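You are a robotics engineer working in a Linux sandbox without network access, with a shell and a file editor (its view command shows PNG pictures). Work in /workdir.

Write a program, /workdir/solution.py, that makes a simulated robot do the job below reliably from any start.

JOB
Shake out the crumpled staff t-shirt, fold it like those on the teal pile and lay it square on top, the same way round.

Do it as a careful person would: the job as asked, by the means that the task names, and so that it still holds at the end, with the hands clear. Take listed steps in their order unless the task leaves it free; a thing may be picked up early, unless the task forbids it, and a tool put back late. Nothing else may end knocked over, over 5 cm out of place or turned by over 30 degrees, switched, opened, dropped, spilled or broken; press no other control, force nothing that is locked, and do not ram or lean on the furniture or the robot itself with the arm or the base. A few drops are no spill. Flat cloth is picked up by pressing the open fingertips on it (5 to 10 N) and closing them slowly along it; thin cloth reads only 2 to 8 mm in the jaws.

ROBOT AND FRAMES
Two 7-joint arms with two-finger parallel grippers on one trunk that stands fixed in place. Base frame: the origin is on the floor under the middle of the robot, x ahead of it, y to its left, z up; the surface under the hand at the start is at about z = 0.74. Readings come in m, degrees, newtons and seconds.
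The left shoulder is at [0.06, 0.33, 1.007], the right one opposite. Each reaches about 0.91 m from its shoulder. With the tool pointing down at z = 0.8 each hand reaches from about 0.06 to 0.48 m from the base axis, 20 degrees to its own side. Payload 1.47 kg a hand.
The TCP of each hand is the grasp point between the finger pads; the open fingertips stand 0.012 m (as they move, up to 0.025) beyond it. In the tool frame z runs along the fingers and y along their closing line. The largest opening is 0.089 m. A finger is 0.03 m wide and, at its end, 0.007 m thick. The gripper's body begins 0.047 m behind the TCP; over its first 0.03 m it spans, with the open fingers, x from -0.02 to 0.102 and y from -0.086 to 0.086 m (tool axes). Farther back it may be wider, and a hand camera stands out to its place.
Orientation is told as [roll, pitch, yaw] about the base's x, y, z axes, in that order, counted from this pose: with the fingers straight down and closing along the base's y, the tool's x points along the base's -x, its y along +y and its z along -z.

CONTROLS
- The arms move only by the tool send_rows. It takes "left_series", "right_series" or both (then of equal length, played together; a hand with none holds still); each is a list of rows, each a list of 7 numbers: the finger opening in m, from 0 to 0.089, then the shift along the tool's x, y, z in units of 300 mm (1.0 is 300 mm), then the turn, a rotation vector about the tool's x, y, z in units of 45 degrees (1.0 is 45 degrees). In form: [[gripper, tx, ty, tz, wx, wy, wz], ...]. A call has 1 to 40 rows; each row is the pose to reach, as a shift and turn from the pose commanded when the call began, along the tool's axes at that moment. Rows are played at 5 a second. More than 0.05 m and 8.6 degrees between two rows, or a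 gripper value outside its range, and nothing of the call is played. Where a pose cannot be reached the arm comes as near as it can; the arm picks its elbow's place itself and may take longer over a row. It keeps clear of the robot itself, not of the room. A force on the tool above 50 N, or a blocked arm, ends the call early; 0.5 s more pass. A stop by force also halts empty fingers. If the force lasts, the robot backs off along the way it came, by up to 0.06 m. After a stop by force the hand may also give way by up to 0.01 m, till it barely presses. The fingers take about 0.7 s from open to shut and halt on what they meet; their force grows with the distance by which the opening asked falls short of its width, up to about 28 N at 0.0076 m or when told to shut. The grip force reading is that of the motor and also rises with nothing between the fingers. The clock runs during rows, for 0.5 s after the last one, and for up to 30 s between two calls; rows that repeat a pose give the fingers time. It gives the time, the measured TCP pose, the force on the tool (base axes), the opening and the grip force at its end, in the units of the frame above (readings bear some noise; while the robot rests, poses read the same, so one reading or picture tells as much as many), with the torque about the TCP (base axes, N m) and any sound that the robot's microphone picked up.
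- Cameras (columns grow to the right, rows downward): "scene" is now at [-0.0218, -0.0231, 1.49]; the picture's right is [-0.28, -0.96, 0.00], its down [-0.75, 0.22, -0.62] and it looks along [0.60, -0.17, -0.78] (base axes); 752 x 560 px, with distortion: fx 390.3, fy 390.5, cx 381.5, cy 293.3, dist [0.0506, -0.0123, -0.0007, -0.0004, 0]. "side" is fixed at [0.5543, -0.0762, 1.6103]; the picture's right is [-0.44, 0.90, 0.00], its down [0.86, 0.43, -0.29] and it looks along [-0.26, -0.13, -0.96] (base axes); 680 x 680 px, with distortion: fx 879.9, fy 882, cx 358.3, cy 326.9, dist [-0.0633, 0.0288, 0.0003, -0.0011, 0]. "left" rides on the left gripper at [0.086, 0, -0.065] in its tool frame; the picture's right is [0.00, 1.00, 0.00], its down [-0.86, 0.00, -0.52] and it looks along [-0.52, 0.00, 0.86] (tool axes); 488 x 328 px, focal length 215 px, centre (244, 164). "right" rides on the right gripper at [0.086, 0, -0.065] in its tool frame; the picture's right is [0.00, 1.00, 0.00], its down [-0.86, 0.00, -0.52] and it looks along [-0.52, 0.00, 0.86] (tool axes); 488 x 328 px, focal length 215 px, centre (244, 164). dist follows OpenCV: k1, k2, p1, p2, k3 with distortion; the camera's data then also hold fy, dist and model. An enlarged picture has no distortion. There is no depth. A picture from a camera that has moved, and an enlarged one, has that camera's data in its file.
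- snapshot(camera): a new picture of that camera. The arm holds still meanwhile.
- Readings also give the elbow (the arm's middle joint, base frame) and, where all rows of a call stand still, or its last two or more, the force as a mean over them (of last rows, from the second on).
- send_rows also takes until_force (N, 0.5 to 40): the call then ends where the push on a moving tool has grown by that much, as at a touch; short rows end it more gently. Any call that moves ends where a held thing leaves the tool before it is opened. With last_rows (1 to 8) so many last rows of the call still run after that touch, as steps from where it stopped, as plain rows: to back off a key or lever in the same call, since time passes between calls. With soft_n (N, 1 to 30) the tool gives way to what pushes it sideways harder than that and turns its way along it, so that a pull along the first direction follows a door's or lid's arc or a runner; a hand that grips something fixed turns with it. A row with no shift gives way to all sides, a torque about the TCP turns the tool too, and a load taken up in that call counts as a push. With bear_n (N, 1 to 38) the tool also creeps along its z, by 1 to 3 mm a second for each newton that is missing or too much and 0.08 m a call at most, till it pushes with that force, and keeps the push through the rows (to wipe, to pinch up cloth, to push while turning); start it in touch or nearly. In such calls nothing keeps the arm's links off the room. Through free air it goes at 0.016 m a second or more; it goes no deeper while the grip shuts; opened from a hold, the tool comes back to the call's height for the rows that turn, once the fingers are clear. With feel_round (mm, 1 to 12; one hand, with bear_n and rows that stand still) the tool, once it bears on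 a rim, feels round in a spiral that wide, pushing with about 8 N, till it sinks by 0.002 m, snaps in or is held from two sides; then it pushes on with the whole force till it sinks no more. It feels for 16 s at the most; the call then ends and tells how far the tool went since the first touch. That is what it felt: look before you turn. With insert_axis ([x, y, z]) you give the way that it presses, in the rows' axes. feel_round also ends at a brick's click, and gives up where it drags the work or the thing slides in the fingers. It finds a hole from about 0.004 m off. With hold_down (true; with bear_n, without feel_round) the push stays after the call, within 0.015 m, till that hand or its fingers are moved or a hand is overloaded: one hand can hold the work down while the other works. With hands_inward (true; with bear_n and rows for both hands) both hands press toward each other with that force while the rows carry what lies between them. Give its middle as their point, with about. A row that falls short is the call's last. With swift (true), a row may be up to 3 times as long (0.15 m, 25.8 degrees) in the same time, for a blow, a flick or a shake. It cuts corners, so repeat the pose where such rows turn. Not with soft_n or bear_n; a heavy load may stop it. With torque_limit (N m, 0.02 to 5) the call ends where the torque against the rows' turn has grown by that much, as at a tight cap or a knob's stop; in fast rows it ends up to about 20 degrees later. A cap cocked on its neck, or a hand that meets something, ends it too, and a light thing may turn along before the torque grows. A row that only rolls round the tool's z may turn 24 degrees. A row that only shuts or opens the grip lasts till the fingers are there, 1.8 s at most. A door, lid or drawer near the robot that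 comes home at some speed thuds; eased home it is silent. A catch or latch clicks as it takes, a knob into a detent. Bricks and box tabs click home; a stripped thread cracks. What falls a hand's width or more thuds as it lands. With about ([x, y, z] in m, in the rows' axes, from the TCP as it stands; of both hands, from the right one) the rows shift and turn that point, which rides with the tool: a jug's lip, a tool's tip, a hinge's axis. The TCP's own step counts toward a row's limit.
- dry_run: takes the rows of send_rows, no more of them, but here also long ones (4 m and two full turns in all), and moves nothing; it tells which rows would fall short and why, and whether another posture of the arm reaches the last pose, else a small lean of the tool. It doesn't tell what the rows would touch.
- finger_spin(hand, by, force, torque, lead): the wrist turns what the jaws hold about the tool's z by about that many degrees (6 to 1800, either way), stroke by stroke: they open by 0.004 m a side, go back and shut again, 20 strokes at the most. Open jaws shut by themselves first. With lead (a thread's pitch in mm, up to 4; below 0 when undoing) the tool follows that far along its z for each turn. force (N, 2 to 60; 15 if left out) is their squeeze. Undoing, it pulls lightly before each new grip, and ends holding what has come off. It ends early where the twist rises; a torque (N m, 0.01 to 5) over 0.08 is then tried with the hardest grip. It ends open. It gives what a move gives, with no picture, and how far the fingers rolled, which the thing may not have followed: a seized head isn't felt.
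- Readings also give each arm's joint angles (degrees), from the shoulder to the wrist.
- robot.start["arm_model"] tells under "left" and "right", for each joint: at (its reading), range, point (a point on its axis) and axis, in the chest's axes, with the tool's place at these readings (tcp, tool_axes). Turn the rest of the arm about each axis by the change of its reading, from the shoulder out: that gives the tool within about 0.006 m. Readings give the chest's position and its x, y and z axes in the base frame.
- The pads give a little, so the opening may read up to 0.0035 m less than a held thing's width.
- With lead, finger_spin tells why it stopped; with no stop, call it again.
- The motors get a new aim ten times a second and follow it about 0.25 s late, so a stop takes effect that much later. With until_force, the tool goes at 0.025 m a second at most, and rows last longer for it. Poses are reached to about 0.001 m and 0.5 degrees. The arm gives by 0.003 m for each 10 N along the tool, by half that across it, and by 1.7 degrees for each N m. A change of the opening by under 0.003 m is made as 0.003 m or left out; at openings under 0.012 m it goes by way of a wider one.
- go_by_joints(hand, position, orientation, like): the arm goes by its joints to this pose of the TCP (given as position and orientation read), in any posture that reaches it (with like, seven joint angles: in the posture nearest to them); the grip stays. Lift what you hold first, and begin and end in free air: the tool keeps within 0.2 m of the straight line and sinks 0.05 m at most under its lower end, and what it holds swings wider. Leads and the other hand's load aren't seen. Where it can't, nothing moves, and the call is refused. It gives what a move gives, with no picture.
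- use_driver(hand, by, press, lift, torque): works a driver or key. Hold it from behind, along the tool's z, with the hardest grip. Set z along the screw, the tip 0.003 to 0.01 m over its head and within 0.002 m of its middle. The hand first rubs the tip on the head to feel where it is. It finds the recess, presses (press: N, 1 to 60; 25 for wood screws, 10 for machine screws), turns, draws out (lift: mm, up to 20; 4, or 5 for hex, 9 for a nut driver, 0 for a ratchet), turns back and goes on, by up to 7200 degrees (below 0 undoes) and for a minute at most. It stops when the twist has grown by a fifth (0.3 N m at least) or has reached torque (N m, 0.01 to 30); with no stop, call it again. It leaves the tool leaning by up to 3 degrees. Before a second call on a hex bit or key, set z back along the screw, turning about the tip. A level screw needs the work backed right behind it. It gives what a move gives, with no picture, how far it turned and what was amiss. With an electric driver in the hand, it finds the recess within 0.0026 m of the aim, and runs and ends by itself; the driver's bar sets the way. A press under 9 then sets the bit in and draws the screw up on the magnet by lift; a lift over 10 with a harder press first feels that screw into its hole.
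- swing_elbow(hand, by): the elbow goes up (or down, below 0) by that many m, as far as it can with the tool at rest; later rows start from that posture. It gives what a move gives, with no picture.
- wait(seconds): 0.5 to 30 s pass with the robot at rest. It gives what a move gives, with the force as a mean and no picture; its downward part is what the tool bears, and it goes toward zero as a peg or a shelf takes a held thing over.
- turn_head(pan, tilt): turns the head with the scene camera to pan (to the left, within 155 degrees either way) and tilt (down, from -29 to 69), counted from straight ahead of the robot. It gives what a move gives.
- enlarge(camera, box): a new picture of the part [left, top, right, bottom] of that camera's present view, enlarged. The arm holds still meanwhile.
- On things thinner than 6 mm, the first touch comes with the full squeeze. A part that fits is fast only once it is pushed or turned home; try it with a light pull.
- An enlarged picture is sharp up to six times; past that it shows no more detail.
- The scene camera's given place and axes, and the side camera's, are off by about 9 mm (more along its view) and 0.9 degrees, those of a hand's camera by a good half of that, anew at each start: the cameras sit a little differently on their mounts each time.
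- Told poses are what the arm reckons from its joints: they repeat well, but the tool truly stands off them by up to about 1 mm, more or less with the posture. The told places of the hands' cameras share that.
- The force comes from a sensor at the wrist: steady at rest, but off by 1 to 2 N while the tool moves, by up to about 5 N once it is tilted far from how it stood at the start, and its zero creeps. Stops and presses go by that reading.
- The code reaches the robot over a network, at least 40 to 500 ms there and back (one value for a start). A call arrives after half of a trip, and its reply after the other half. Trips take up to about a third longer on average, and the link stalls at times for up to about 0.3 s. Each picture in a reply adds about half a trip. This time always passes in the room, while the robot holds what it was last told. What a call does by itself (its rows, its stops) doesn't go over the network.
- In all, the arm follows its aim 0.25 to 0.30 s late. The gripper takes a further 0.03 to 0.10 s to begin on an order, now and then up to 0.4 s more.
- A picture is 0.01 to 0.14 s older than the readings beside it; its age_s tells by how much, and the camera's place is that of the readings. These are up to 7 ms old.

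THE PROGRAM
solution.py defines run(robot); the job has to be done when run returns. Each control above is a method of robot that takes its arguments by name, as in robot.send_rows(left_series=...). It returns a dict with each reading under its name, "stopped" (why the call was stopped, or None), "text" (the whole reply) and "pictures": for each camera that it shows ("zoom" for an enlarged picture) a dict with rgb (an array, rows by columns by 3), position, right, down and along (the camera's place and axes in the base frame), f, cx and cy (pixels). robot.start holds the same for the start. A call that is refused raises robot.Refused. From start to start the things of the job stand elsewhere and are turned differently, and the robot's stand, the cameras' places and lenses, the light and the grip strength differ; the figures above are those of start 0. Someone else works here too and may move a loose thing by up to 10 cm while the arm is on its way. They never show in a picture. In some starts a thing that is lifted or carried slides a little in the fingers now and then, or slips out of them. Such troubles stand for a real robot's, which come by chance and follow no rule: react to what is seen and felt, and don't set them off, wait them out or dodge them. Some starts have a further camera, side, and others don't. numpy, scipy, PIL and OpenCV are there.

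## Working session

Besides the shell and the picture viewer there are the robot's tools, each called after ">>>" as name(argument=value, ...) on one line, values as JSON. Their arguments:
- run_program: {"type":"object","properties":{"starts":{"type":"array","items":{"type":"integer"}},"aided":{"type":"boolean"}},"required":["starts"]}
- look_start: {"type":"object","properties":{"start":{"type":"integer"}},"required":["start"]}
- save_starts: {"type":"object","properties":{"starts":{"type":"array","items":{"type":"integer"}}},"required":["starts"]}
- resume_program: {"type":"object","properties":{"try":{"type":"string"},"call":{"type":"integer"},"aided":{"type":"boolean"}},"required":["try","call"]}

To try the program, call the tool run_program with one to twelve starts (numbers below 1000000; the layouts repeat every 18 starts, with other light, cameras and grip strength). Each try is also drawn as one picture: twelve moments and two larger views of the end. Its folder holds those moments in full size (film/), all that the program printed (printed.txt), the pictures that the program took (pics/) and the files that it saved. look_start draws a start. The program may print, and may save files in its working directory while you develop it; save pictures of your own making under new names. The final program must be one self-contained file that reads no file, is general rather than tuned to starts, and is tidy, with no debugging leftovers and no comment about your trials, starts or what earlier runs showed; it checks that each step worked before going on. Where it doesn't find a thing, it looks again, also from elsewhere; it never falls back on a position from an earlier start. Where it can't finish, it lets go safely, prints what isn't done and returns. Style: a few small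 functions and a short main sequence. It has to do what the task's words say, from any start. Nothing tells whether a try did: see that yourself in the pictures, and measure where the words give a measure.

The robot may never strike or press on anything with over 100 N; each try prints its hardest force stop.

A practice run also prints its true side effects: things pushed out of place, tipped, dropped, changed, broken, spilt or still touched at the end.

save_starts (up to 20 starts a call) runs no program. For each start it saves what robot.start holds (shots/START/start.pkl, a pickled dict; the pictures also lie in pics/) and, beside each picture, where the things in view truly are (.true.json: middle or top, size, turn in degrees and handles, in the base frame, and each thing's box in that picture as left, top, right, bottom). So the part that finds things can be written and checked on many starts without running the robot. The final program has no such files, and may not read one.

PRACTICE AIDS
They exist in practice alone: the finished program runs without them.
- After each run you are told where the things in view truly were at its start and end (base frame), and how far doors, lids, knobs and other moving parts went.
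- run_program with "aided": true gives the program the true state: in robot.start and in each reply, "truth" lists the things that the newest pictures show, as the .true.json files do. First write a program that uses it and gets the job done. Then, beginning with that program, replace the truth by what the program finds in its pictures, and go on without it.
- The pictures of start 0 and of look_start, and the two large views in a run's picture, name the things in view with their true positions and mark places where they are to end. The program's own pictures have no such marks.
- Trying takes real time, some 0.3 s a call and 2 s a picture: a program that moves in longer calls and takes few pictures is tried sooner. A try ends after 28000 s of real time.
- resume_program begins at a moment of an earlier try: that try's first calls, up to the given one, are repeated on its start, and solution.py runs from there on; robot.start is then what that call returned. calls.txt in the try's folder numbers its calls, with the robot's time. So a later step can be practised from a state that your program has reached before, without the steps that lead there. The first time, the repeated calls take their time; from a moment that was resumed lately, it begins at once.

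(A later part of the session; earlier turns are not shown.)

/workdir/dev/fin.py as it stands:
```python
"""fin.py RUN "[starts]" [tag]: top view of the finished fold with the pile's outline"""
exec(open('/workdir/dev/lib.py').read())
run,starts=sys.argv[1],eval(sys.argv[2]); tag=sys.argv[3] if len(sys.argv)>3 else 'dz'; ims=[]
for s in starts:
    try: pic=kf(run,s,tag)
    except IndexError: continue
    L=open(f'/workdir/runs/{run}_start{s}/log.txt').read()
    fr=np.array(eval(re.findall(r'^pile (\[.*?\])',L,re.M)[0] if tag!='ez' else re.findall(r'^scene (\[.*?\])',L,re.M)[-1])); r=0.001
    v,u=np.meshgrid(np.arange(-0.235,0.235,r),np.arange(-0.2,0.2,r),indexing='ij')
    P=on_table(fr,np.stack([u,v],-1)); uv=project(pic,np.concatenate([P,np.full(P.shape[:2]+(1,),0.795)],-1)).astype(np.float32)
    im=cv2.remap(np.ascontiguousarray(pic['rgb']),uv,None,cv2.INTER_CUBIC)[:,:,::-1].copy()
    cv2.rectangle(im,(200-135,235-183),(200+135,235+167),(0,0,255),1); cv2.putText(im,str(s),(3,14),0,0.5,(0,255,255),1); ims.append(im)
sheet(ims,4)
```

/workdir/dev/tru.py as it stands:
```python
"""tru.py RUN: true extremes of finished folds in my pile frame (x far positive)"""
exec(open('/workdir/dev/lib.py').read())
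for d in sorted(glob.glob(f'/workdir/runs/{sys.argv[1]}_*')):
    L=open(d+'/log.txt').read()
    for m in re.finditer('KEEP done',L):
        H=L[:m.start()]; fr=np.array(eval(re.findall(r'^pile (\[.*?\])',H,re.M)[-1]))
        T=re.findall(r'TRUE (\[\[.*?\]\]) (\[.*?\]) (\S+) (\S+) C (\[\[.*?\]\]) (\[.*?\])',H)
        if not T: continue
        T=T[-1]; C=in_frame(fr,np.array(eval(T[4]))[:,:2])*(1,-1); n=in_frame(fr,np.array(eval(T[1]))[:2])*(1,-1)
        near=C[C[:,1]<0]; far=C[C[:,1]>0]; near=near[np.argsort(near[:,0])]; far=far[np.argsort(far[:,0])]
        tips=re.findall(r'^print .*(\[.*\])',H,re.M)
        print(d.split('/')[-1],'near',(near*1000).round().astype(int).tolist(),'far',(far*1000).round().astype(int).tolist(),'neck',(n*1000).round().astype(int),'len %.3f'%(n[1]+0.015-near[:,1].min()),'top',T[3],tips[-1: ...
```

```bash
cd /workdir; cat dev/see.py dev/rig.py dev/dbg.py dev/e13.py
```

```text
# ---------------------------------------------------------------- seeing
CELL = 0.002
MAP_X, MAP_Y = np.meshgrid(np.arange(0.1, 1.15, CELL), np.arange(-0.95, 0.95, CELL), indexing="ij")
HALF_OUTLINE = np.array([(0, 0.017), (0.04, 0.013), (0.076, 0.0), (0.096, 0.023), (0.203, 0.061),
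                         (0.367, 0.178), (0.285, 0.305), (0.239, 0.284), (0.239, 0.695)])


def project(pic, points):
    d = np.asarray(points) - pic["position"]
    depth = np.maximum(d @ pic["along"], 1e-3)
    x, y = d @ pic["right"] / depth, d @ pic["down"] / depth
    if pic.get("dist") is not None:
        k1, k2, p1, p2, k3 = pic["dist"]
        r2 = np.minimum(x * x + y * y, 3)
        k = 1 + r2 * (k1 + r2 * (k2 + r2 * k3))
        x, y = x * k + 2 * p1 * x * y + p2 * (r2 + 2 * x * x), y * k + 2 * p2 * x * y + p1 * (r2 + 2 * y * y)
    return np.stack([pic["f"] * x + pic["cx"], pic.get("fy", pic["f"]) * y + pic["cy"]], -1)


def corrected(pic, error):
    axes = np.stack([pic["right"], pic["down"], pic["along"]], 1)
    right, down, along = (axes @ Rot.from_rotvec(error[3:]).as_matrix()).T
    return dict(pic, position=pic["position"] + axes @ error[:3], right=right, down=down, along=along)


def top_view(pic, z):
    uv = project(pic, np.stack([MAP_X, MAP_Y, np.full_like(MAP_X, z)], -1)).astype(np.float32)
    return cv2.remap(np.ascontiguousarray(pic["rgb"]), uv, None, cv2.INTER_LINEAR).astype(np.float32)


def tint(rgb):
    rgb = cv2.GaussianBlur(rgb.astype(np.float32), (0, 0), 0.8)
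    return (rgb[..., 1] - rgb[..., 0]) / (rgb[..., 1] + rgb[..., 0] + 20)


def places(mask):
    return np.stack([MAP_X[mask], MAP_Y[mask]], 1)


def sample(image, points):
    points = np.asarray(points)
    index = [(points[..., 0] - MAP_X[0, 0]) / CELL, (points[..., 1] - MAP_Y[0, 0]) / CELL]
    return ndimage.map_coordinates(image, np.reshape(index, (2, -1)), float, order=1, mode="nearest").reshape(points.shape[:-1])


def signed_distance(mask):
    return (ndimage.distance_transform_edt(~mask) - ndimage.distance_transform_edt(mask) + mask - 0.5) * CELL


def blobs(mask, least):
    labels, n = ndimage.label(ndimage.binary_opening(mask, iterations=1))
    sizes = np.bincount(labels.ravel())[1:] * CELL ** 2
    return [ndimage.binary_fill_holes(labels == i + 1) for i in np.argsort(-sizes) if sizes[i] > least]


def unit(degrees):
    return np.stack([np.cos(np.radians(degrees)), np.sin(np.radians(degrees))], -1)


def heading(v):
    return np.degrees(np.arctan2(v[1], v[0]))


def on_table(frame, uv):
    """frame = (x, y, heading of v); u points 90 degrees to the left of v."""
    frame, uv = np.asarray(frame), np.asarray(uv, float)
    return frame[..., :2] + uv[..., :1] * unit(frame[..., 2] + 90) + uv[..., 1:] * unit(frame[..., 2])


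def in_frame(frame, points):
    return (points - frame[:2]) @ np.stack([unit(frame[2] + 90), unit(frame[2])], 1)


def outline():
    """Points round the flat shirt, 5 mm apart, and their outward normals."""
    corners = np.vstack([HALF_OUTLINE, HALF_OUTLINE[::-1] * (-1, 1)])
    points, normals = [], []
    for a, b in zip(corners, corners[1:]):
        length = np.linalg.norm(b - a)
        for share in np.arange(0.0025, length, 0.005) / length:
            points.append(a + share * (b - a))
            normals.append(unit(heading(b - a) - 90))
    return np.array(points), np.array(normals)


EDGE, NORMAL = outline()
U, V = EDGE.T


def edge_gaps(distance, frames, part):
    """How far each point of a part of the outline lies from a like-facing edge of the cloth."""
    frames = np.asarray(frames)[..., None, :]
    on, inside, outside = (sample(distance, on_table(frames, EDGE[part] + out * NORMAL[part])) - out for out in (0, -0.02, 0.02))
    return abs(on) + 0.3 * np.maximum(inside, 0) + 0.3 * np.maximum(-outside, 0)


def refine(distance, frame, part):
    def miss(step):
        return np.r_[np.minimum(edge_gaps(distance, frame + step * (1, 1, 100), part), 0.025), 0.1 * step]
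    def slope(step):
        return np.stack([miss(step + e) - miss(step - e) for e in 0.0005 * np.eye(3)], 1) / 0.001
    fit = optimize.least_squares(miss, np.zeros(3), slope, loss="cauchy", f_scale=0.005, x_scale=0.01, max_nfev=20)
    return frame + fit.x * (1, 1, 100)


def fit_part(mask, anchor, part, headings):
    """The frame, with a point of the outline on the cloth's edge, in which a part of the outline fits best."""
    distance = signed_distance(mask)
    rim = places(mask & ~ndimage.binary_erosion(mask))
    rim = rim[np.unique(np.round(rim / 0.008), axis=0, return_index=True)[1]]
    frames = np.array([(*(point - anchor * unit(turn)), turn) for point in rim for turn in headings])
    rough = np.minimum(edge_gaps(distance, frames, np.flatnonzero(part)[::4]), 0.02).mean(1)
    fits = [refine(distance, frame, part) for frame in frames[np.argsort(rough)[:30]]]
    gaps = np.minimum(edge_gaps(distance, fits, part), 0.03).mean(1)
    return fits[np.argmin(gaps)], gaps.min()


def run_of(mask, start, direction):
    """How far a mask reaches from a point in a direction."""
    steps = np.arange(0, 0.7, 0.0005)
    return steps[np.argmin(sample(mask, start + steps[:, None] * unit(direction)) > 0.5)]


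def table_edges(pic, inside):
    """Near, far and left edge of the table top round a point on it."""
    view = top_view(pic, TABLE_Z)
    bare = ndimage.binary_erosion(tint(view) < 0.04, iterations=5) & view.any(2)
    light = np.where(bare, np.log(view.sum(2) + 30), np.nan)
    i, j = ((inside - (MAP_X[0, 0], MAP_Y[0, 0])) / CELL).astype(int)

    def run_length(strip):
        fall = np.ma.median(np.ma.masked_invalid(strip[:-6] - strip[6:]), axis=1).filled(0)
        return CELL * (np.argmax(fall > 0.5 * fall.max()) + 5)
    across = light[:, j - 150:j + 150]
    near, far = inside[0] - run_length(across[i::-1]), inside[0] + run_length(across[i:])
    along = light[(MAP_X[:, 0] > near + 0.1) & (MAP_X[:, 0] < far - 0.1), j:]
    return near, far, inside[1] + run_length(along.T)


def side_of(mask, middle, direction, half):
    """Distance from a point to the straight side of a mask that faces a direction, and the way it truly faces."""
    across = np.linspace(-half, half, 16)
    reach = np.array([run_of(mask, middle + offset * unit(direction + 90), direction) for offset in across])
    return np.median(reach), direction - np.degrees(np.arctan(np.median(reach[8:] - reach[:8]) / (across[8] - across[0])))


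def pile_top(pic, z, frame, size=None):
    """Frame (v toward the robot) and size of the pile's top. With the size known, its left side may be covered."""
    mask = ndimage.binary_fill_holes(tint(top_view(pic, z)) > 0.06)
    shrink = (pic["position"][2] - z) / (pic["position"][2] - TABLE_Z)
    for _ in range(3):
        sides = [side_of(mask, frame[:2], frame[2] + turn, half) for turn, half in ((-90, 0.12), (90, 0.12), (180, 0.09), (0, 0.09))]
        edges = np.array([-1, 1, -1, 1]) * [reach for reach, _ in sides]
        foot = (edges - (1 - shrink) * in_frame(frame, pic["position"][:2]).repeat(2)) / shrink
        left, right, far, near = np.where(abs(foot) < abs(edges), foot, edges)
        left = left if size is None else right - size[0]
        frame = np.r_[on_table(frame, ((left + right) / 2, (far + near) / 2)), sides[1][1] - 90]
    return frame, np.array([right - left, near - far])


def print_frame(pic, z, mask):
    """Frame of the shirt's print, with the origin in its diamond and v toward the lettering; None if it doesn't show."""
    view = top_view(pic, z)
    red, green = view[..., 0] / np.median(view[..., 0][mask]), tint(view)
    printed = ndimage.binary_erosion(mask, iterations=12) & (green < 0.5 * np.median(green[mask])) & (red > 1.5)
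    depth = ndimage.distance_transform_edt(printed) * CELL
    if depth.max() < 0.009:
        return None
    centre = places(depth > 0.6 * depth.max()).mean(0)
    lettering = [(u, v) for u in np.arange(-0.066, 0.067, CELL) for v in np.arange(-0.004, 0.005, CELL)]
    frames = np.array([(*(centre + gap * unit(turn)), turn) for gap in np.arange(0.044, 0.066, CELL) for turn in np.arange(150, 210, 0.5)])
    return np.r_[centre, frames[np.argmax(sample(np.minimum(red, 2), on_table(frames[:, None], lettering)).mean(1)), 2]]


def finger_offset(pic, tcp, axes, opening):
    """Where the fingertips are seen in an enlarged picture, less where they should be, in pixels; and how clearly."""
    tip = 0.012 - 0.042 + np.sqrt(0.055 ** 2 - (opening / 2 - 0.009) ** 2) - 0.001
    grey = np.log(cv2.GaussianBlur(pic["rgb"].astype(np.float32).mean(2), (0, 0), 1) + 25)
    shapes = []
    for length in (0.02, 0.035):
        shape = np.zeros(grey.shape, np.uint8)
        for side in (1, -1):
            box = [(x, side * (opening / 2 + y), tip - z) for x in (-0.015, 0.015) for y in (0, 0.007) for z in (0, length)]
            cv2.fillConvexPoly(shape, cv2.convexHull(np.round(project(pic, tcp + box @ axes.T)).astype(np.int32)), 1)
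        shapes.append(shape)
    disc = cv2.getStructuringElement(cv2.MORPH_ELLIPSE, (11, 11))
    outside = (cv2.dilate(shapes[0], disc) > shapes[1]).astype(np.float32)
    inside = (shapes[0] > cv2.erode(shapes[1], disc)).astype(np.float32)
    x, y, w, h = cv2.boundingRect((outside + inside).astype(np.uint8))
    kernel = (outside / outside.sum() - inside / inside.sum())[y:y + h, x:x + w]
    _, contrast, _, at = cv2.minMaxLoc(cv2.matchTemplate(grey, kernel, cv2.TM_CCORR))
    return np.subtract(at, (x, y)), contrast


def camera_error(sightings):
    """Shift and turn of the head camera on its mount, from (picture, point, pixel) triples."""
    def miss(error):
        off = [(project(corrected(pic, error), point) - pixel) / pic["f"] / 0.0015 for pic, point, pixel in sightings]
        return np.r_[np.ravel(off), error / [0.009, 0.009, 0.015, 0.016, 0.016, 0.016]]
    fit = optimize.least_squares(miss, np.zeros(6), loss="soft_l1", x_scale=0.01)
    return fit.x, abs(fit.fun[:-6]).max()

# ---------------------------------------------------------------- moving
class Setback(Exception):
    """A step did not work; choosers may say where to take the shirt next."""

    def __init__(self, reason, choosers=None):
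        super().__init__(reason)
        self.choosers = choosers


def bearing(hand, point):
    return heading(np.asarray(point)[:2] - SHOULDER[hand][:2])


def lean_for(hand, tip, fingers=(0, 0, -1)):
    """Least outward lean of the fingers with which the arm reaches a fingertip point, and how far it then falls short."""
    leans = Rot.from_rotvec(np.outer(np.radians(np.arange(0, 130, 0.25)), [*unit(bearing(hand, tip) - 90), 0]))
    z = leans.apply(fingers)
    to_shoulder = SHOULDER[hand] - (tip - (WRIST_LENGTH + FINGERTIP) * z)
    along = (to_shoulder * z).sum(1)
    stretch = np.hypot(along, np.linalg.norm(to_shoulder - along[:, None] * z, axis=1) - WRIST_OFFSET)
    limit = max(np.interp(tip[2], [0.8, 1.1], [ARM_LENGTH, ARM_LENGTH - 0.045]), stretch.min() + 0.012)
    best = np.argmax(stretch <= limit)
    return leans[best], stretch[best] - ARM_LENGTH


def lean_aside(hand, point, forward=0):
    """Least sideways lean of the fingers with which the arm reaches a point on the table."""
    for aside in np.arange(0, 46, 3) * np.sign(point[1] - SHOULDER[hand][1]):
        fingers = Rot.from_rotvec([aside, -forward, 0], degrees=True).apply([0, 0, -1])
        if lean_for(hand, np.r_[point, TABLE_Z], fingers)[0].magnitude() < 0.02:
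            break
    return aside


def tool_pose(hand, state):
    axes = Rot.from_rotvec([state[6], -state[5], 0], degrees=True) * Rot.from_euler("z", state[3], degrees=True) * DOWN
    axes = lean_for(hand, state[:3], axes.apply([0, 0, 1]))[0] * axes
    return state[:3] - axes.apply([0, 0, FINGERTIP]), axes


class Rig:
    """The robot, steered by a state (fingertip x, y, z, yaw, opening, lean to x, lean to y) for each hand."""

    def __init__(self, robot):
        self.robot, self.reading = robot, robot.start
        self.state = {}
        self.camera_error = np.zeros(6)

    def call(self, name, **arguments):
        reply = getattr(self.robot, name)(**arguments)
        if "left_position" in reply:
            self.reading = reply
        return reply

    def pose(self, hand):
        turn = Rot.from_euler("xyz", self.reading[hand + "_orientation"], degrees=True)
        return np.array(self.reading[hand + "_position"]), turn * DOWN

    def tip(self, hand):
        tcp, axes = self.pose(hand)
        return tcp + axes.apply([0, 0, FINGERTIP])

    def span(self):
        return np.linalg.norm(self.tip("left") - self.tip("right"))

    def holds(self, hand):
        return self.state[hand][4] == 0 and self.reading[hand + "_opening"] >= 0.001

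    def play(self, paths, **options):
        """Send absolute poses (tcp, axes, opening); True if a touch that was asked for ended them."""
        for first in range(0, len(next(iter(paths.values()))), 40):
            series = {}
            for hand, path in paths.items():
                origin, axes = self.pose(hand)
                series[hand + "_series"] = [
                    [float(opening), *(axes.inv().apply(tcp - origin) / 0.3).tolist(),
                     *((axes.inv() * turn).as_rotvec() / (np.pi / 4)).tolist()]
                    for tcp, turn, opening in path[first:first + 40]]
            stopped = self.call("send_rows", **series, **options)["stopped"]
            for hand, path in paths.items():
                goal, _, opening = path[first:first + 40][-1]
                if opening == 0 and self.reading[hand + "_opening"] < 0.001:
                    stopped = f"the {hand} hand holds no cloth"
                elif not stopped and "bear_n" not in options and np.linalg.norm(self.pose(hand)[0] - goal) > 0.025:
                    stopped = f"the {hand} hand fell short"
            if stopped:
                for hand in paths:
                    self.state[hand][:3] = self.tip(hand)
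                if "until_force" not in options or "as was asked" not in stopped:
                    raise Setback(stopped)
                return True
        return False

    def move(self, ways, step=0.046, hold=0, **options):
        """Go through waypoints in straight lines, the hands in step. None or a short waypoint keeps a value."""
        paths = {hand: [(*self.pose(hand), self.state[hand][4])] for hand in ways}
        for leg, length in enumerate(np.broadcast_to(step, max(map(len, ways.values())))):
            ends = {}
            for hand, way in ways.items():
                goal = list(way[min(leg, len(way) - 1)]) + [None] * 7
                ends[hand] = np.array([old if new is None else new for old, new in zip(self.state[hand], goal)])
            rows = self.rows_between(ends, {hand: path[-1] for hand, path in paths.items()}, length, options.get("swift"))
            for hand in ways:
                paths[hand] += rows[hand]
            self.state.update(ends)
        return self.play({hand: path[1:] + path[-1:] * hold for hand, path in paths.items()}, **options)

    def rows_between(self, ends, firsts, step, swift):
        """Poses from the present states to the ends, spaced evenly within the limits of a row."""
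        share = np.linspace(0, 1, 41)
        curves, effort = {}, np.full(40, 1e-6)
        for hand, end in ends.items():
            states = np.linspace(self.state[hand], end, 41)
            poses = [firsts[hand][:2]] + [tool_pose(hand, state) for state in states[1:]]
            tcps, turns = np.array([p[0] for p in poses]), Rot.concatenate([p[1] for p in poses])
            curves[hand] = interpolate.interp1d(share, np.c_[tcps, states[:, 4]], axis=0), Slerp(share, turns)
            effort = np.max([effort, np.linalg.norm(np.diff(tcps, axis=0), axis=1) / step,
                             (turns[:-1].inv() * turns[1:]).magnitude() / np.radians(23 if swift else 7.8)], 0)
        total = np.r_[0, np.cumsum(effort)]
        at = np.interp(np.linspace(0, total[-1], int(np.ceil(total[-1])) + 1)[1:], total, share)
        return {hand: [(line(t)[:3], turn(t), np.clip(line(t)[3], 0, 0.089)) for t in at]
                for hand, (line, turn) in curves.items()}

    def grip(self, hands, openings, sweep=None, **options):
        """Work the fingers; with sweep, each hand moves along it so that one finger stays in place."""
        paths, each = {}, openings
        for hand in hands:
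            openings = each[hand] if isinstance(each, dict) else each
            (tcp, axes), shift = self.pose(hand), np.r_[sweep[hand], 0] if sweep else 0
            paths[hand] = [(tcp + shift * (openings[0] - opening) / 2, axes, opening) for opening in openings]
            self.state[hand][4] = openings[-1]
        self.play(paths, **options)
        for hand in hands:
            self.state[hand][:3] = self.tip(hand)

    def by_joints(self, hand, position, orientation, yaw):
        """Go to a pose in the posture with the elbow upright."""
        side, turn = SIDE[hand], bearing(hand, position)
        self.call("go_by_joints", hand=hand, position=position, orientation=orientation,
                  like=[-side * turn, -33, 0, 125, 0, 90, side * (yaw - 180 - turn)])

    def home(self):
        for hand, side in SIDE.items():
            self.by_joints(hand, [0.35, 0.45 * side, 1.1], [0, 0, 180], 180)
            self.state[hand] = np.array([*self.tip(hand), 180, 0.089, 0, 0])

    def untwist(self, hands):
        """Bring an arm that has wound itself up back to its usual posture, if need be from nearer its shoulder."""
        for hand in hands:
            if abs(self.reading[hand + "_joint angles"][2]) < 20:
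                continue
            state, pose = self.state[hand], (self.reading[hand + "_position"], self.reading[hand + "_orientation"])
            for last in (False, True):
                try:
                    self.by_joints(hand, *pose, state[3])
                    self.state[hand] = state
                    break
                except self.robot.Refused as reason:
                    log("untwist refused", hand, reason, self.reading[hand + "_joint angles"])
                    back = (*(SHOULDER[hand][:2] + 0.34 * unit(bearing(hand, state))), 1.05, None, None, 0, 0)
                    self.move({hand: [state if last else back]})

    def park(self, hands=HANDS):
        self.move({hand: [(None, None, max(self.state[hand][2], 0.88)),
                          (max(self.state[hand][0], 0.35), None, max(self.state[hand][2], 0.92)),
                          (0.22, 0.6 * SIDE[hand], 1.08, 180 + 30 * SIDE[hand], 0.05, 0, 0)] for hand in hands})
        self.untwist(hands)

    def look(self):
        return corrected(self.call("snapshot", camera="scene")["pictures"]["scene"], self.camera_error)

    def zoom(self, pic, point, half_width):
        u, v = project(pic, point)
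        box = [int(u - half_width), int(v - 0.75 * half_width), int(u + half_width), int(v + 0.75 * half_width)]
        return self.call("enlarge", camera="scene", box=box)["pictures"]["zoom"]

# ---- development logging
import time, pickle, traceback
LOG=open('log.txt','w')
def log(*a): print(*[np.round(x,3).tolist() if isinstance(x,(np.ndarray,float)) else x for x in a],file=LOG,flush=True)
_call=Rig.call; _T=[time.time(),0]
LIMIT=[1e9]
class TimeUp(Exception): pass
def _dcall(s,name,**kw):
    if name=='snapshot' and s.reading['clock']>LIMIT[0]:
        LIMIT[0]=1e9; raise TimeUp()
    r=_call(s,name,**kw); _T[1]+=1; q=s.reading
    log(_T[1],name,q.get('clock'),'r%.0f'%(time.time()-_T[0]),*[f"| {h[0]} {np.round(s.tip(h),3).tolist()} F{q[h+'_force']} o{q[h+'_opening']}" for h in HANDS],(r.get('stopped') or '')[:90],'J',[int(x) for h in HANDS for x in q[h+'_joint angles'][:3]]); _T[0]=time.time()
    for l in r['text'].split('\n'):
        if 'short' in l or 'reach' in l: log('   !!',l,q['left_joint angles'],q['right_joint angles'])
    if r.get('truth'): s.truth=r['truth']
    if name=='snapshot' and r.get('truth'):
        for S in r['truth']:
            if 'staff' in S['name']: log('   TRUE',S['own_corners'],S['neck'],S['lies_open'],S['top_z'],'C',S['corners'],S['centre'])
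            else: log('   OTHER',S['name'],S['centre'],S.get('yaw'))
    return r
Rig.call=_dcall
def keep(tag,pic):
    log('KEEP',tag); d=dict(pic); d['rgb']=cv2.imencode('.png',np.ascontiguousarray(pic['rgb']))[1]; pickle.dump(d,open(f'k{_T[1]:03d}_{tag}.pkl','wb')); return pic
HEAPS={(0.521, -0.181): 0, (0.449, 0.064): 1, (0.503, -0.037): 2, (0.511, -0.049): 3, (0.467, 0.002): 4, (0.495, 0.028): 5, (0.416, 0.263): 6, (0.506, -0.197): 7, (0.634, -0.169): 8, (0.536, -0.155): 9, (0.464, 0.168): 10, (0.472, -0.066): 11, (0.654, -0.165): 12, (0.557, -0.032): 13, (0.562, -0.162): 14, (0.597, -0.154): 15, (0.493, 0.122): 16, (0.632, -0.175): 17}
def layout(robot):
    c=[x for x in robot.start['truth'] if 'staff' in x['name']][0]['centre'][:2]
    return min(HEAPS.items(),key=lambda kv:np.hypot(*np.subtract(kv[0],c)))[1]
def run(robot):
    g=Rig(robot); k=layout(robot); L=[4,11,6,16,2,9,8,12,5,1,3,13]; i=L.index(k)
    P=dict(iron=(0,(0.045,2),(0.045,4))[i%3],mid=(0.364,0.372)[i//3%2],drop=0.012,inset=0.011,pull=0.004,u=(0.138,0.12),end=0.121,dv=0.011)
    log(k,P)
    try:
        g.home(); g.call('turn_head',pan=0,tilt=56); calibrate(g,g.look()); g.park()
        sc=Scene(g); ch=ANY_TIP; LIMIT[0]=330
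        for attempt in range(4):
            try:
                spread(g,sc,ch); fold_in_half(g,sc,P); half_frame(sc,keep('half',g.look()))
                slide_pile(g,sc,sc.work); sc.find_pile(g.look())
                fold_sides(g,sc,take_side_line(g,sc,P),P); why=flaw(g,sc)
                if why: raise Setback(why)
                if g.reading['clock']<290:
                    slide_pile(g,sc,sc.home); pic=keep('end',g.look()); keep('ez',corrected(g.zoom(pic,[*sc.pile[:2],sc.top],115),g.camera_error))
                return
            except Setback as e:
                log('SETBACK',e); keep('exc',g.look()); ch=e.choosers or ANY_TIP
            ch=clear_up(g,sc,ch)
    except Exception as e:
        log(traceback.format_exc()); print('EXC',repr(e)[:150]); keep('exc',g.look())
```

```bash
cd /workdir; python3 dev/fin.py 017 "[132,142,128,135,138,131,127,129,139]" dz; cp dev/m.png dev/m1.png; python3 dev/tru.py 017
```

```text
017_start127 near [[-125, -178], [136, -162]] far [[-143, 166], [144, 144]] neck [  4 140] len 0.333 top 0.821 ['[0.188, 0.19]']
017_start128 near [[-124, -172], [127, -165]] far [[-149, 157], [146, 141]] neck [ 12 162] len 0.349 top 0.819 ['[0.178, 0.184]']
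017_start129 near [[-129, -178], [139, -151]] far [[-137, 162], [151, 137]] neck [  2 172] len 0.365 top 0.82 ['[0.19, 0.192]']
017_start131 near [[-131, -147], [136, -142]] far [[-148, 173], [133, 160]] neck [ 13 176] len 0.338 top 0.818 ['[0.178, 0.186]']
017_start132 near [[-131, -187], [135, -166]] far [[-140, 135], [134, 126]] neck [ -3 158] len 0.360 top 0.819 ['[0.172, 0.19]']
017_start135 near [[-116, -179], [141, -146]] far [[-150, 153], [136, 150]] neck [ 17 170] len 0.364 top 0.823 ['[0.188, 0.19]']
017_start138 near [[-132, -157], [136, -165]] far [[-160, 156], [158, 132]] neck [  9 162] len 0.342 top 0.818 ['[0.188, 0.187]']
017_start139 near [[-126, -165], [134, -157]] far [[-154, 161], [144, 149]] neck [  2 136] len 0.316 top 0.816 ['[0.18, 0.184]']
017_start142 near [[-130, -188], [125, -178]] far [[-148, 140], [144, 130]] neck [ 10 160] len 0.363 top 0.821 ['[0.188, 0.188]']
```

View /workdir/dev/m1.png

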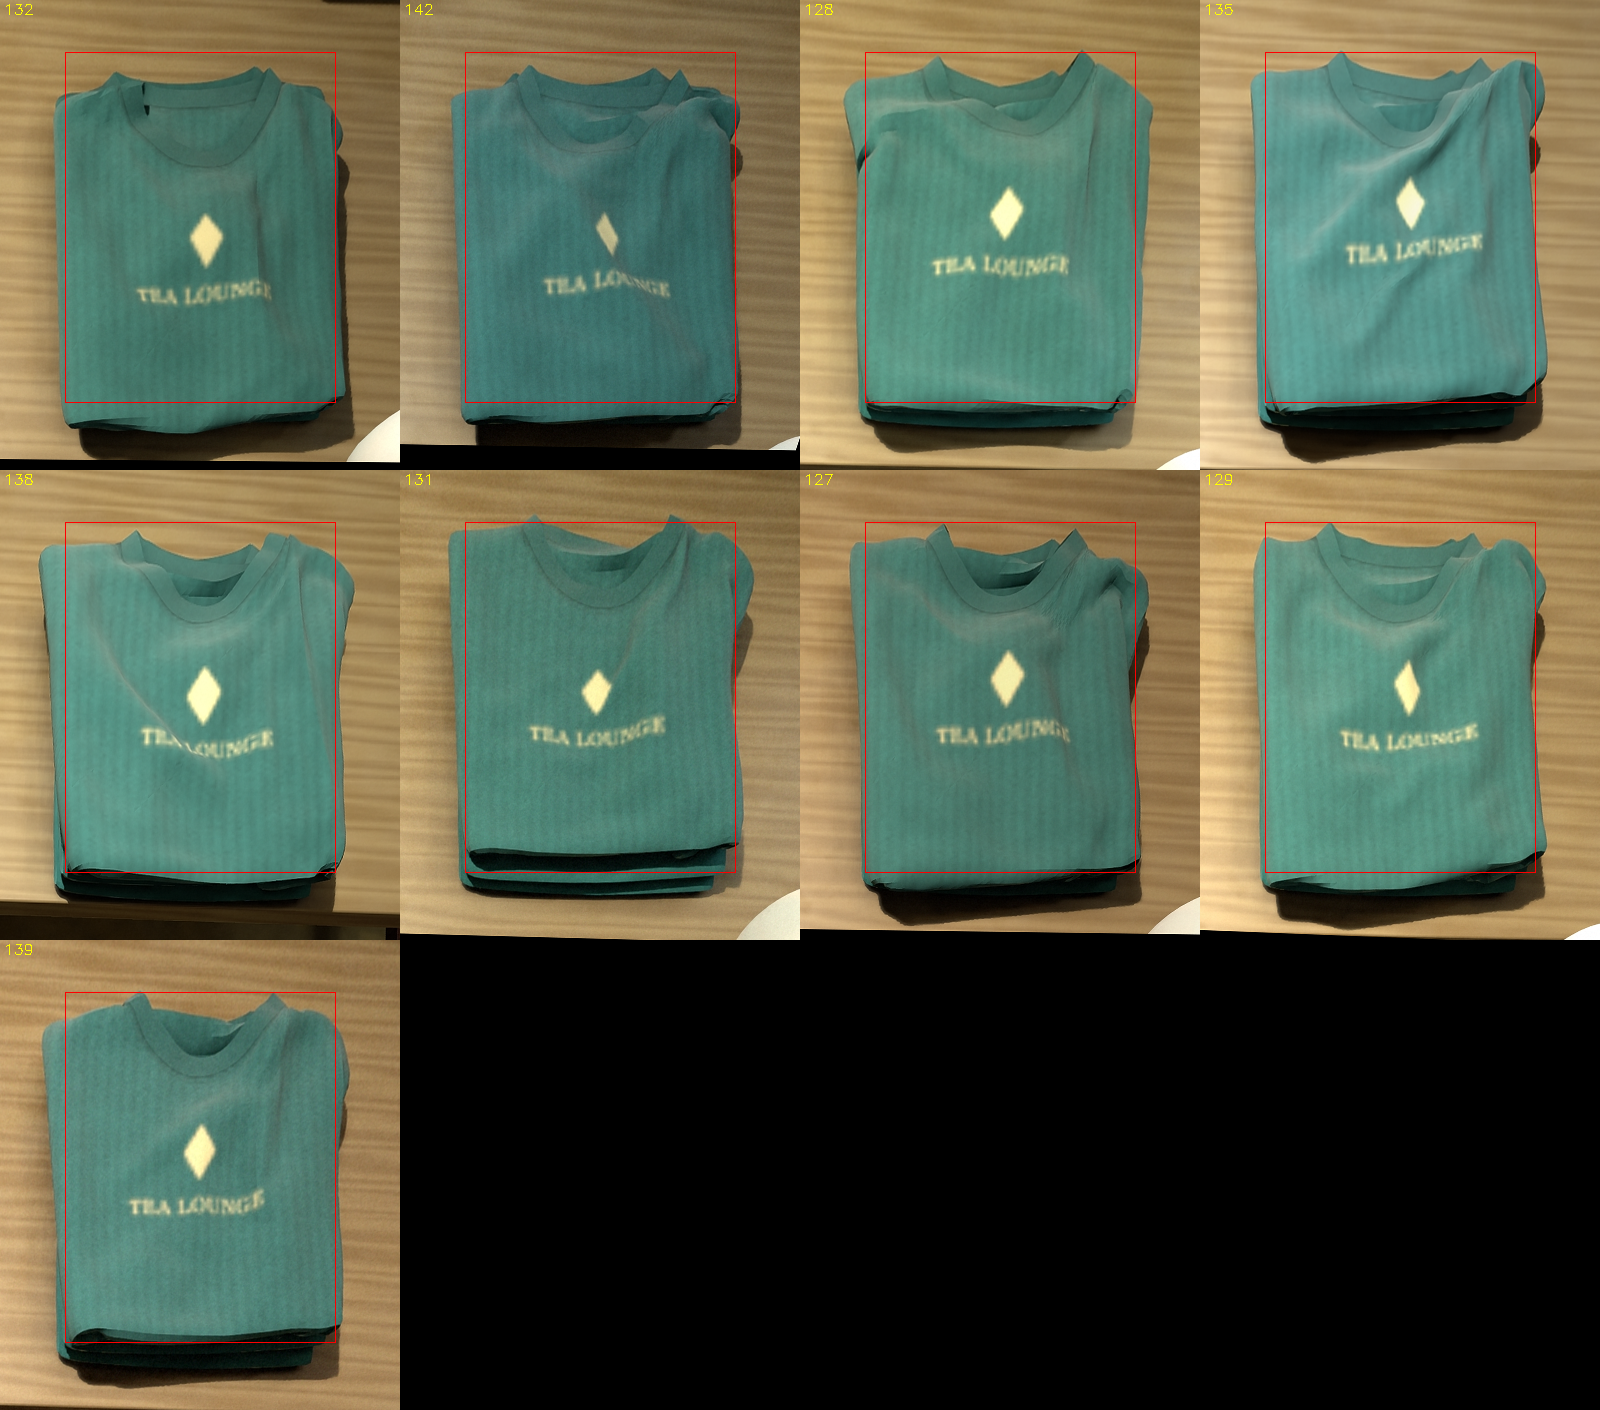

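```bash
cd /workdir; cat dev/tru.py dev/lays.py dev/fin.py; grep -n "stopped in row" -B6 -A6 runs/017_start137/log.txt | grep -v "TRUE\|OTHER" | cut -c1-260 | sed -n 1,80p
```

```text
"""tru.py RUN: true extremes of finished folds in my pile frame (x far positive)"""
exec(open('/workdir/dev/lib.py').read())
for d in sorted(glob.glob(f'/workdir/runs/{sys.argv[1]}_*')):
    L=open(d+'/log.txt').read()
    for m in re.finditer('KEEP done',L):
        H=L[:m.start()]; fr=np.array(eval(re.findall(r'^pile (\[.*?\])',H,re.M)[-1]))
        T=re.findall(r'TRUE (\[\[.*?\]\]) (\[.*?\]) (\S+) (\S+) C (\[\[.*?\]\]) (\[.*?\])',H)
        if not T: continue
        T=T[-1]; C=in_frame(fr,np.array(eval(T[4]))[:,:2])*(1,-1); n=in_frame(fr,np.array(eval(T[1]))[:2])*(1,-1)
        near=C[C[:,1]<0]; far=C[C[:,1]>0]; near=near[np.argsort(near[:,0])]; far=far[np.argsort(far[:,0])]
        tips=re.findall(r'^print .*(\[.*\])',H,re.M)
        print(d.split('/')[-1],'near',(near*1000).round().astype(int).tolist(),'far',(far*1000).round().astype(int).tolist(),'neck',(n*1000).round().astype(int),'len %.3f'%(n[1]+0.015-near[:,1].min()),'top',T[3],tips[-1:] )
"""lays.py RUN starts: every take/lay picture with true corners (hem red, cuffs blue, neck yellow) and the pinch points that follow (white L, magenta R)"""
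exec(open('/workdir/dev/lib.py').read())
run,starts=sys.argv[1],eval(sys.argv[2]); tags=(sys.argv[3] if len(sys.argv)>3 else 'take').split(','); k=float(sys.argv[4]) if len(sys.argv)>4 else 0.62; ims=[]
for s in starts:
    L=open(f'/workdir/runs/{run}_start{s}/log.txt').read().split('\n'); sc=[l for l in L if l.startswith('scene')][0]; py=eval(re.findall(r'\[.*?\]',sc)[0])
    for f in sorted(glob.glob(f'/workdir/runs/{run}_start{s}/k???_*.pkl')):
        n,tag=f.split('/')[-1][1:-4].split('_')
        if tag not in tags: continue
        i=[j for j,l in enumerate(L) if l.startswith(f'{int(n)} snapshot')][0]; im=top_view(kload(f),0.744).astype(np.uint8)
        T=re.findall(r'TRUE (\[\[.*?\]\]) (\[.*?\])',' '.join(L[i:i+4]))
        if T:
            c=np.array(eval(T[0][0]))[:,:2]; dots(im,c[:1],(255,0,0),5); dots(im,c[1:2],(255,140,0),5); dots(im,c[2:3],(0,0,255),5); dots(im,c[3:],(0,200,255),5); dots(im,np.array(eval(T[0][1]))[:2],(255,255,0),5)
        if tag=='take':
            for l in L[i+1:i+16]:
                if 'snapshot' in l: break
                m=re.findall(r'\| ([lr]) (\[.*?\]) F(\[.*?\]) o([\d.]+)',l); hit=[x for x in m if eval(x[1])[2]<0.77 and float(x[3])<0.02]
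                if hit:
                    for x in hit: dots(im,np.array(eval(x[1]))[:2],(255,255,255) if x[0]=='l' else (255,0,255),3)
                    break
        ims.append(crop(im,np.array([py[0]+0.13,py[1]+0.55]),1.1,0.8,f'{s} {int(n)} {tag}',k))
sheet(ims,int(1800/(550*k)))
"""fin.py RUN "[starts]" [tag]: top view of the finished fold with the pile's outline"""
exec(open('/workdir/dev/lib.py').read())
run,starts=sys.argv[1],eval(sys.argv[2]); tag=sys.argv[3] if len(sys.argv)>3 else 'dz'; ims=[]
for s in starts:
    try: pic=kf(run,s,tag)
    except IndexError: continue
    L=open(f'/workdir/runs/{run}_start{s}/log.txt').read()
    fr=np.array(eval(re.findall(r'^pile (\[.*?\])',L,re.M)[0] if tag!='ez' else re.findall(r'^scene (\[.*?\])',L,re.M)[-1])); r=0.001
    v,u=np.meshgrid(np.arange(-0.235,0.235,r),np.arange(-0.2,0.2,r),indexing='ij')
    P=on_table(fr,np.stack([u,v],-1)); uv=project(pic,np.concatenate([P,np.full(P.shape[:2]+(1,),0.795)],-1)).astype(np.float32)
    im=cv2.remap(np.ascontiguousarray(pic['rgb']),uv,None,cv2.INTER_CUBIC)[:,:,::-1].copy()
    cv2.rectangle(im,(200-135,235-183),(200+135,235+167),(0,0,255),1); cv2.putText(im,str(s),(3,14),0,0.5,(0,255,255),1); ims.append(im)
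sheet(ims,4)
43-KEEP take
44-22 send_rows 56.7 r61 | l [0.418, 0.467, 0.899] F[0.3, -0.2, -0.5] o0.0056 | r [0.499, -0.094, 0.871] F[0.2, 0.1, 0.2] o0.0376  J [14, -16, -33, 2, 11, 27]
45-23 go_by_joints 59.3 r29 | l [0.418, 0.467, 0.899] F[0.3, -0.5, -0.5] o0.0056 | r [0.499, -0.094, 0.871] F[0.0, 0.1, 0.1] o0.0376  J [14, -16, -33, 27, 10, 1]
46-24 send_rows 61.1 r22 | l [0.418, 0.467, 0.899] F[0.3, -0.4, -0.3] o0.0056 | r [0.498, -0.095, 0.752] F[0.0, 0.1, 0.2] o0.0376  J [14, -16, -33, 26, 22, 1]
47-25 send_rows 64.9 r51 | l [0.418, 0.467, 0.899] F[0.4, -0.4, -0.3] o0.0056 | r [0.501, -0.093, 0.744] F[0.0, 0.0, 8.2] o0.0049  J [14, -16, -33, 26, 23, 1]
48-26 send_rows 70.3 r75 | l [0.422, 0.329, 1.34] F[0.1, -0.6, -0.9] o0.0056 | r [0.423, -0.236, 1.336] F[-0.2, 0.7, -0.5] o0.0049  J [23, -18, -13, 13, -17, 0]
49:27 send_rows 73.8 r46 | l [0.421, 0.383, 1.34] F[0.2, -3.6, -0.7] o0.0059 | r [0.42, -0.287, 1.34] F[-0.2, 3.4, -0.7] o0.0049 stopped in row 2 (left hand): the force on the tool changed by as much as was asked; the c J [21, -19, -17, 11, -17, -3]
50-span 0.655
51-28 send_rows 76.7 r43 | l [0.42, 0.365, 1.339] F[0.5, -1.2, -1.2] o0.0056 | r [0.42, -0.271, 1.341] F[0.1, 1.4, -0.7] o0.0049  J [19, -19, -14, 11, -17, -1]
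52-29 send_rows 79.4 r32 | l [0.26, 0.374, 1.341] F[0.1, -2.1, -0.8] o0.0056 | r [0.259, -0.279, 1.34] F[0.0, 2.3, -0.5] o0.0049  J [19, -30, -9, 11, -29, 1]
53-30 send_rows 84.3 r60 | l [0.801, 0.376, 0.76] F[0.4, -1.7, 0.1] o0.0056 | r [0.803, -0.279, 0.762] F[0.0, 1.7, 0.9] o0.0049  J [5, 49, -9, 7, 49, -3]
54-31 send_rows 85.9 r20 | l [0.801, 0.377, 0.759] F[0.5, 0.1, -0.2] o0.0599 | r [0.802, -0.28, 0.761] F[-0.2, 0.1, 0.1] o0.0605  J [5, 49, -9, 6, 49, -3]
55-32 send_rows 91.5 r12 | l [0.222, 0.598, 1.082] F[-0.1, -0.2, 0.0] o0.0511 | r [0.22, -0.598, 1.079] F[-0.1, 0.3, 0.2] o0.0511  J [-7, -40, -32, -21, -36, -25]
--
104-60 send_rows 172.2 r13 | l [0.271, 0.115, 0.756] F[-0.1, -0.2, 0.2] o0.0484 | r [0.574, 0.134, 0.757] F[0.1, 0.7, 0.5] o0.0796  J [2, -11, 47, 20, 47, 19]
105-61 send_rows 175.8 r49 | l [0.273, 0.113, 0.745] F[0.0, 0.4, 6.5] o0.0032 | r [0.539, 0.145, 0.753] F[2.5, 0.0, 10.8] o0.0052  J [0, -7, 48, 19, 44, 23]
106-near grip 0.003
107-near grip 0.003
108-62 send_rows 177.3 r20 | l [0.271, 0.114, 0.799] F[0.4, 0.1, -0.6] o0.0032 | r [0.534, 0.144, 0.79] F[0.2, 0.6, -0.1] o0.0049  J [7, -21, 42, 20, 39, 21]
109-63 send_rows 181.1 r42 | l [0.264, 0.114, 1.298] F[1.2, 0.0, -0.9] o0.0029 | r [0.535, 0.124, 1.287] F[-0.7, 0.7, -0.4] o0.0049  J [12, -33, 2, 24, 10, 12]
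110:64 send_rows 183.1 r48 | l [0.262, 0.122, 1.303] F[0.4, 0.1, -0.3] o0.0029 | r [0.533, 0.128, 1.291] F[-1.2, 1.7, 0.1] o0.0049 stopped in row 6 (right hand): the force on the tool passed its limit at 50 N (the reading J [12, -33, 1, 23, 9, 13]
111:SETBACK stopped in row 6 (right hand): the force on the tool passed its limit at 50 N (the readings are from after the stop); the commanded pose is now the measured one
112-65 snapshot 183.1 r8 | l [0.262, 0.122, 1.303] F[0.4, 0.1, -0.3] o0.0029 | r [0.533, 0.128, 1.291] F[-1.2, 1.7, 0.1] o0.0049  J [12, -33, 1, 23, 9, 13]
114-KEEP exc
115-66 send_rows 186.1 r28 | l [0.263, 0.122, 1.302] F[0.0, -0.1, -1.3] o0.0029 | r [0.534, 0.126, 1.29] F[0.0, 0.7, 0.6] o0.0596  J [12, -33, 1, 23, 9, 13]
116-67 send_rows 192.3 r51 | l [0.263, 0.122, 1.302] F[0.2, 0.0, -1.4] o0.0029 | r [0.224, -0.6, 1.077] F[0.0, 0.4, 0.4] o0.0504  J [12, -33, 1, -21, -35, -25]
117-68 go_by_joints 195.0 r16 | l [0.263, 0.122, 1.302] F[0.0, -0.2, -1.5] o0.0029 | r [0.224, -0.6, 1.077] F[0.1, 0.4, 0.4] o0.0504  J [12, -33, 1, -56, -30, -1]
--
150-KEEP take
151-91 send_rows 270.9 r59 | l [0.425, 0.466, 0.9] F[0.2, -0.2, -0.2] o0.0072 | r [0.532, 0.007, 0.869] F[-0.2, 0.0, 0.6] o0.0376  J [4, -13, -24, 17, 26, 21]
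152-92 go_by_joints 272.5 r17 | l [0.425, 0.466, 0.899] F[0.1, -0.3, -0.1] o0.0072 | r [0.532, 0.006, 0.869] F[0.1, 0.2, 0.2] o0.0376  J [4, -13, -24, 34, 25, 0]
153-93 send_rows 275.1 r26 | l [0.425, 0.466, 0.9] F[0.0, -0.5, -0.3] o0.0072 | r [0.531, 0.008, 0.753] F[0.0, 0.3, 0.2] o0.0376  J [4, -13, -24, 34, 34, 1]
154-94 send_rows 278.4 r39 | l [0.425, 0.466, 0.9] F[0.1, -0.3, -0.3] o0.0072 | r [0.532, 0.009, 0.743] F[-1.3, -0.1, 6.6] o0.0065  J [4, -13, -24, 34, 36, 1]
155-95 send_rows 284.3 r57 | l [0.421, 0.285, 1.34] F[0.0, -0.6, -0.6] o0.0072 | r [0.419, -0.19, 1.336] F[0.1, 0.8, -0.3] o0.0059  J [11, -17, -2, 28, -17, -4]
156:96 send_rows 289.2 r40 | l [0.42, 0.372, 1.34] F[0.0, -4.2, -1.2] o0.0076 | r [0.419, -0.278, 1.339] F[-0.1, 3.6, -0.4] o0.0065 stopped in row 3 (left hand): the force on the tool changed by as much as was asked; the c J [9, -18, -9, 25, -19, -10]
157-span 0.636
158-97 send_rows 291.8 r24 | l [0.419, 0.356, 1.341] F[-0.3, -1.5, -1.5] o0.0072 | r [0.419, -0.261, 1.341] F[-0.9, 2.0, 0.5] o0.0059  J [8, -18, -7, 23, -17, -7]
159-98 send_rows 294.5 r22 | l [0.26, 0.365, 1.34] F[0.3, -2.7, -0.8] o0.0072 | r [0.261, -0.27, 1.338] F[0.1, 2.7, -0.2] o0.0059  J [7, -30, -5, 25, -29, -2]
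160-99 send_rows 299.3 r46 | l [0.8, 0.367, 0.758] F[-0.4, -2.2, 0.6] o0.0072 | r [0.8, -0.27, 0.759] F[-0.1, 2.4, 0.6] o0.0059  J [1, 49, -4, 12, 49, -8]
161-100 send_rows 301.7 r19 | l [0.801, 0.367, 0.757] F[0.3, -0.2, 0.1] o0.0599 | r [0.8, -0.271, 0.757] F[0.0, 0.1, 0.3] o0.0596  J [1, 49, -4, 12, 49, -8]
162-101 send_rows 306.6 r14 | l [0.22, 0.599, 1.08] F[0.3, -0.6, 0.1] o0.0511 | r [0.22, -0.6, 1.078] F[0.7, 0.5, 0.0] o0.0508  J [-18, -36, -27, -11, -39, -31]
```

```bash
cd /workdir; python3 dev/lays.py 017 "[130,134,137,142,135]" take,lay,half,exc 0.5
```

```text
(no output)
```

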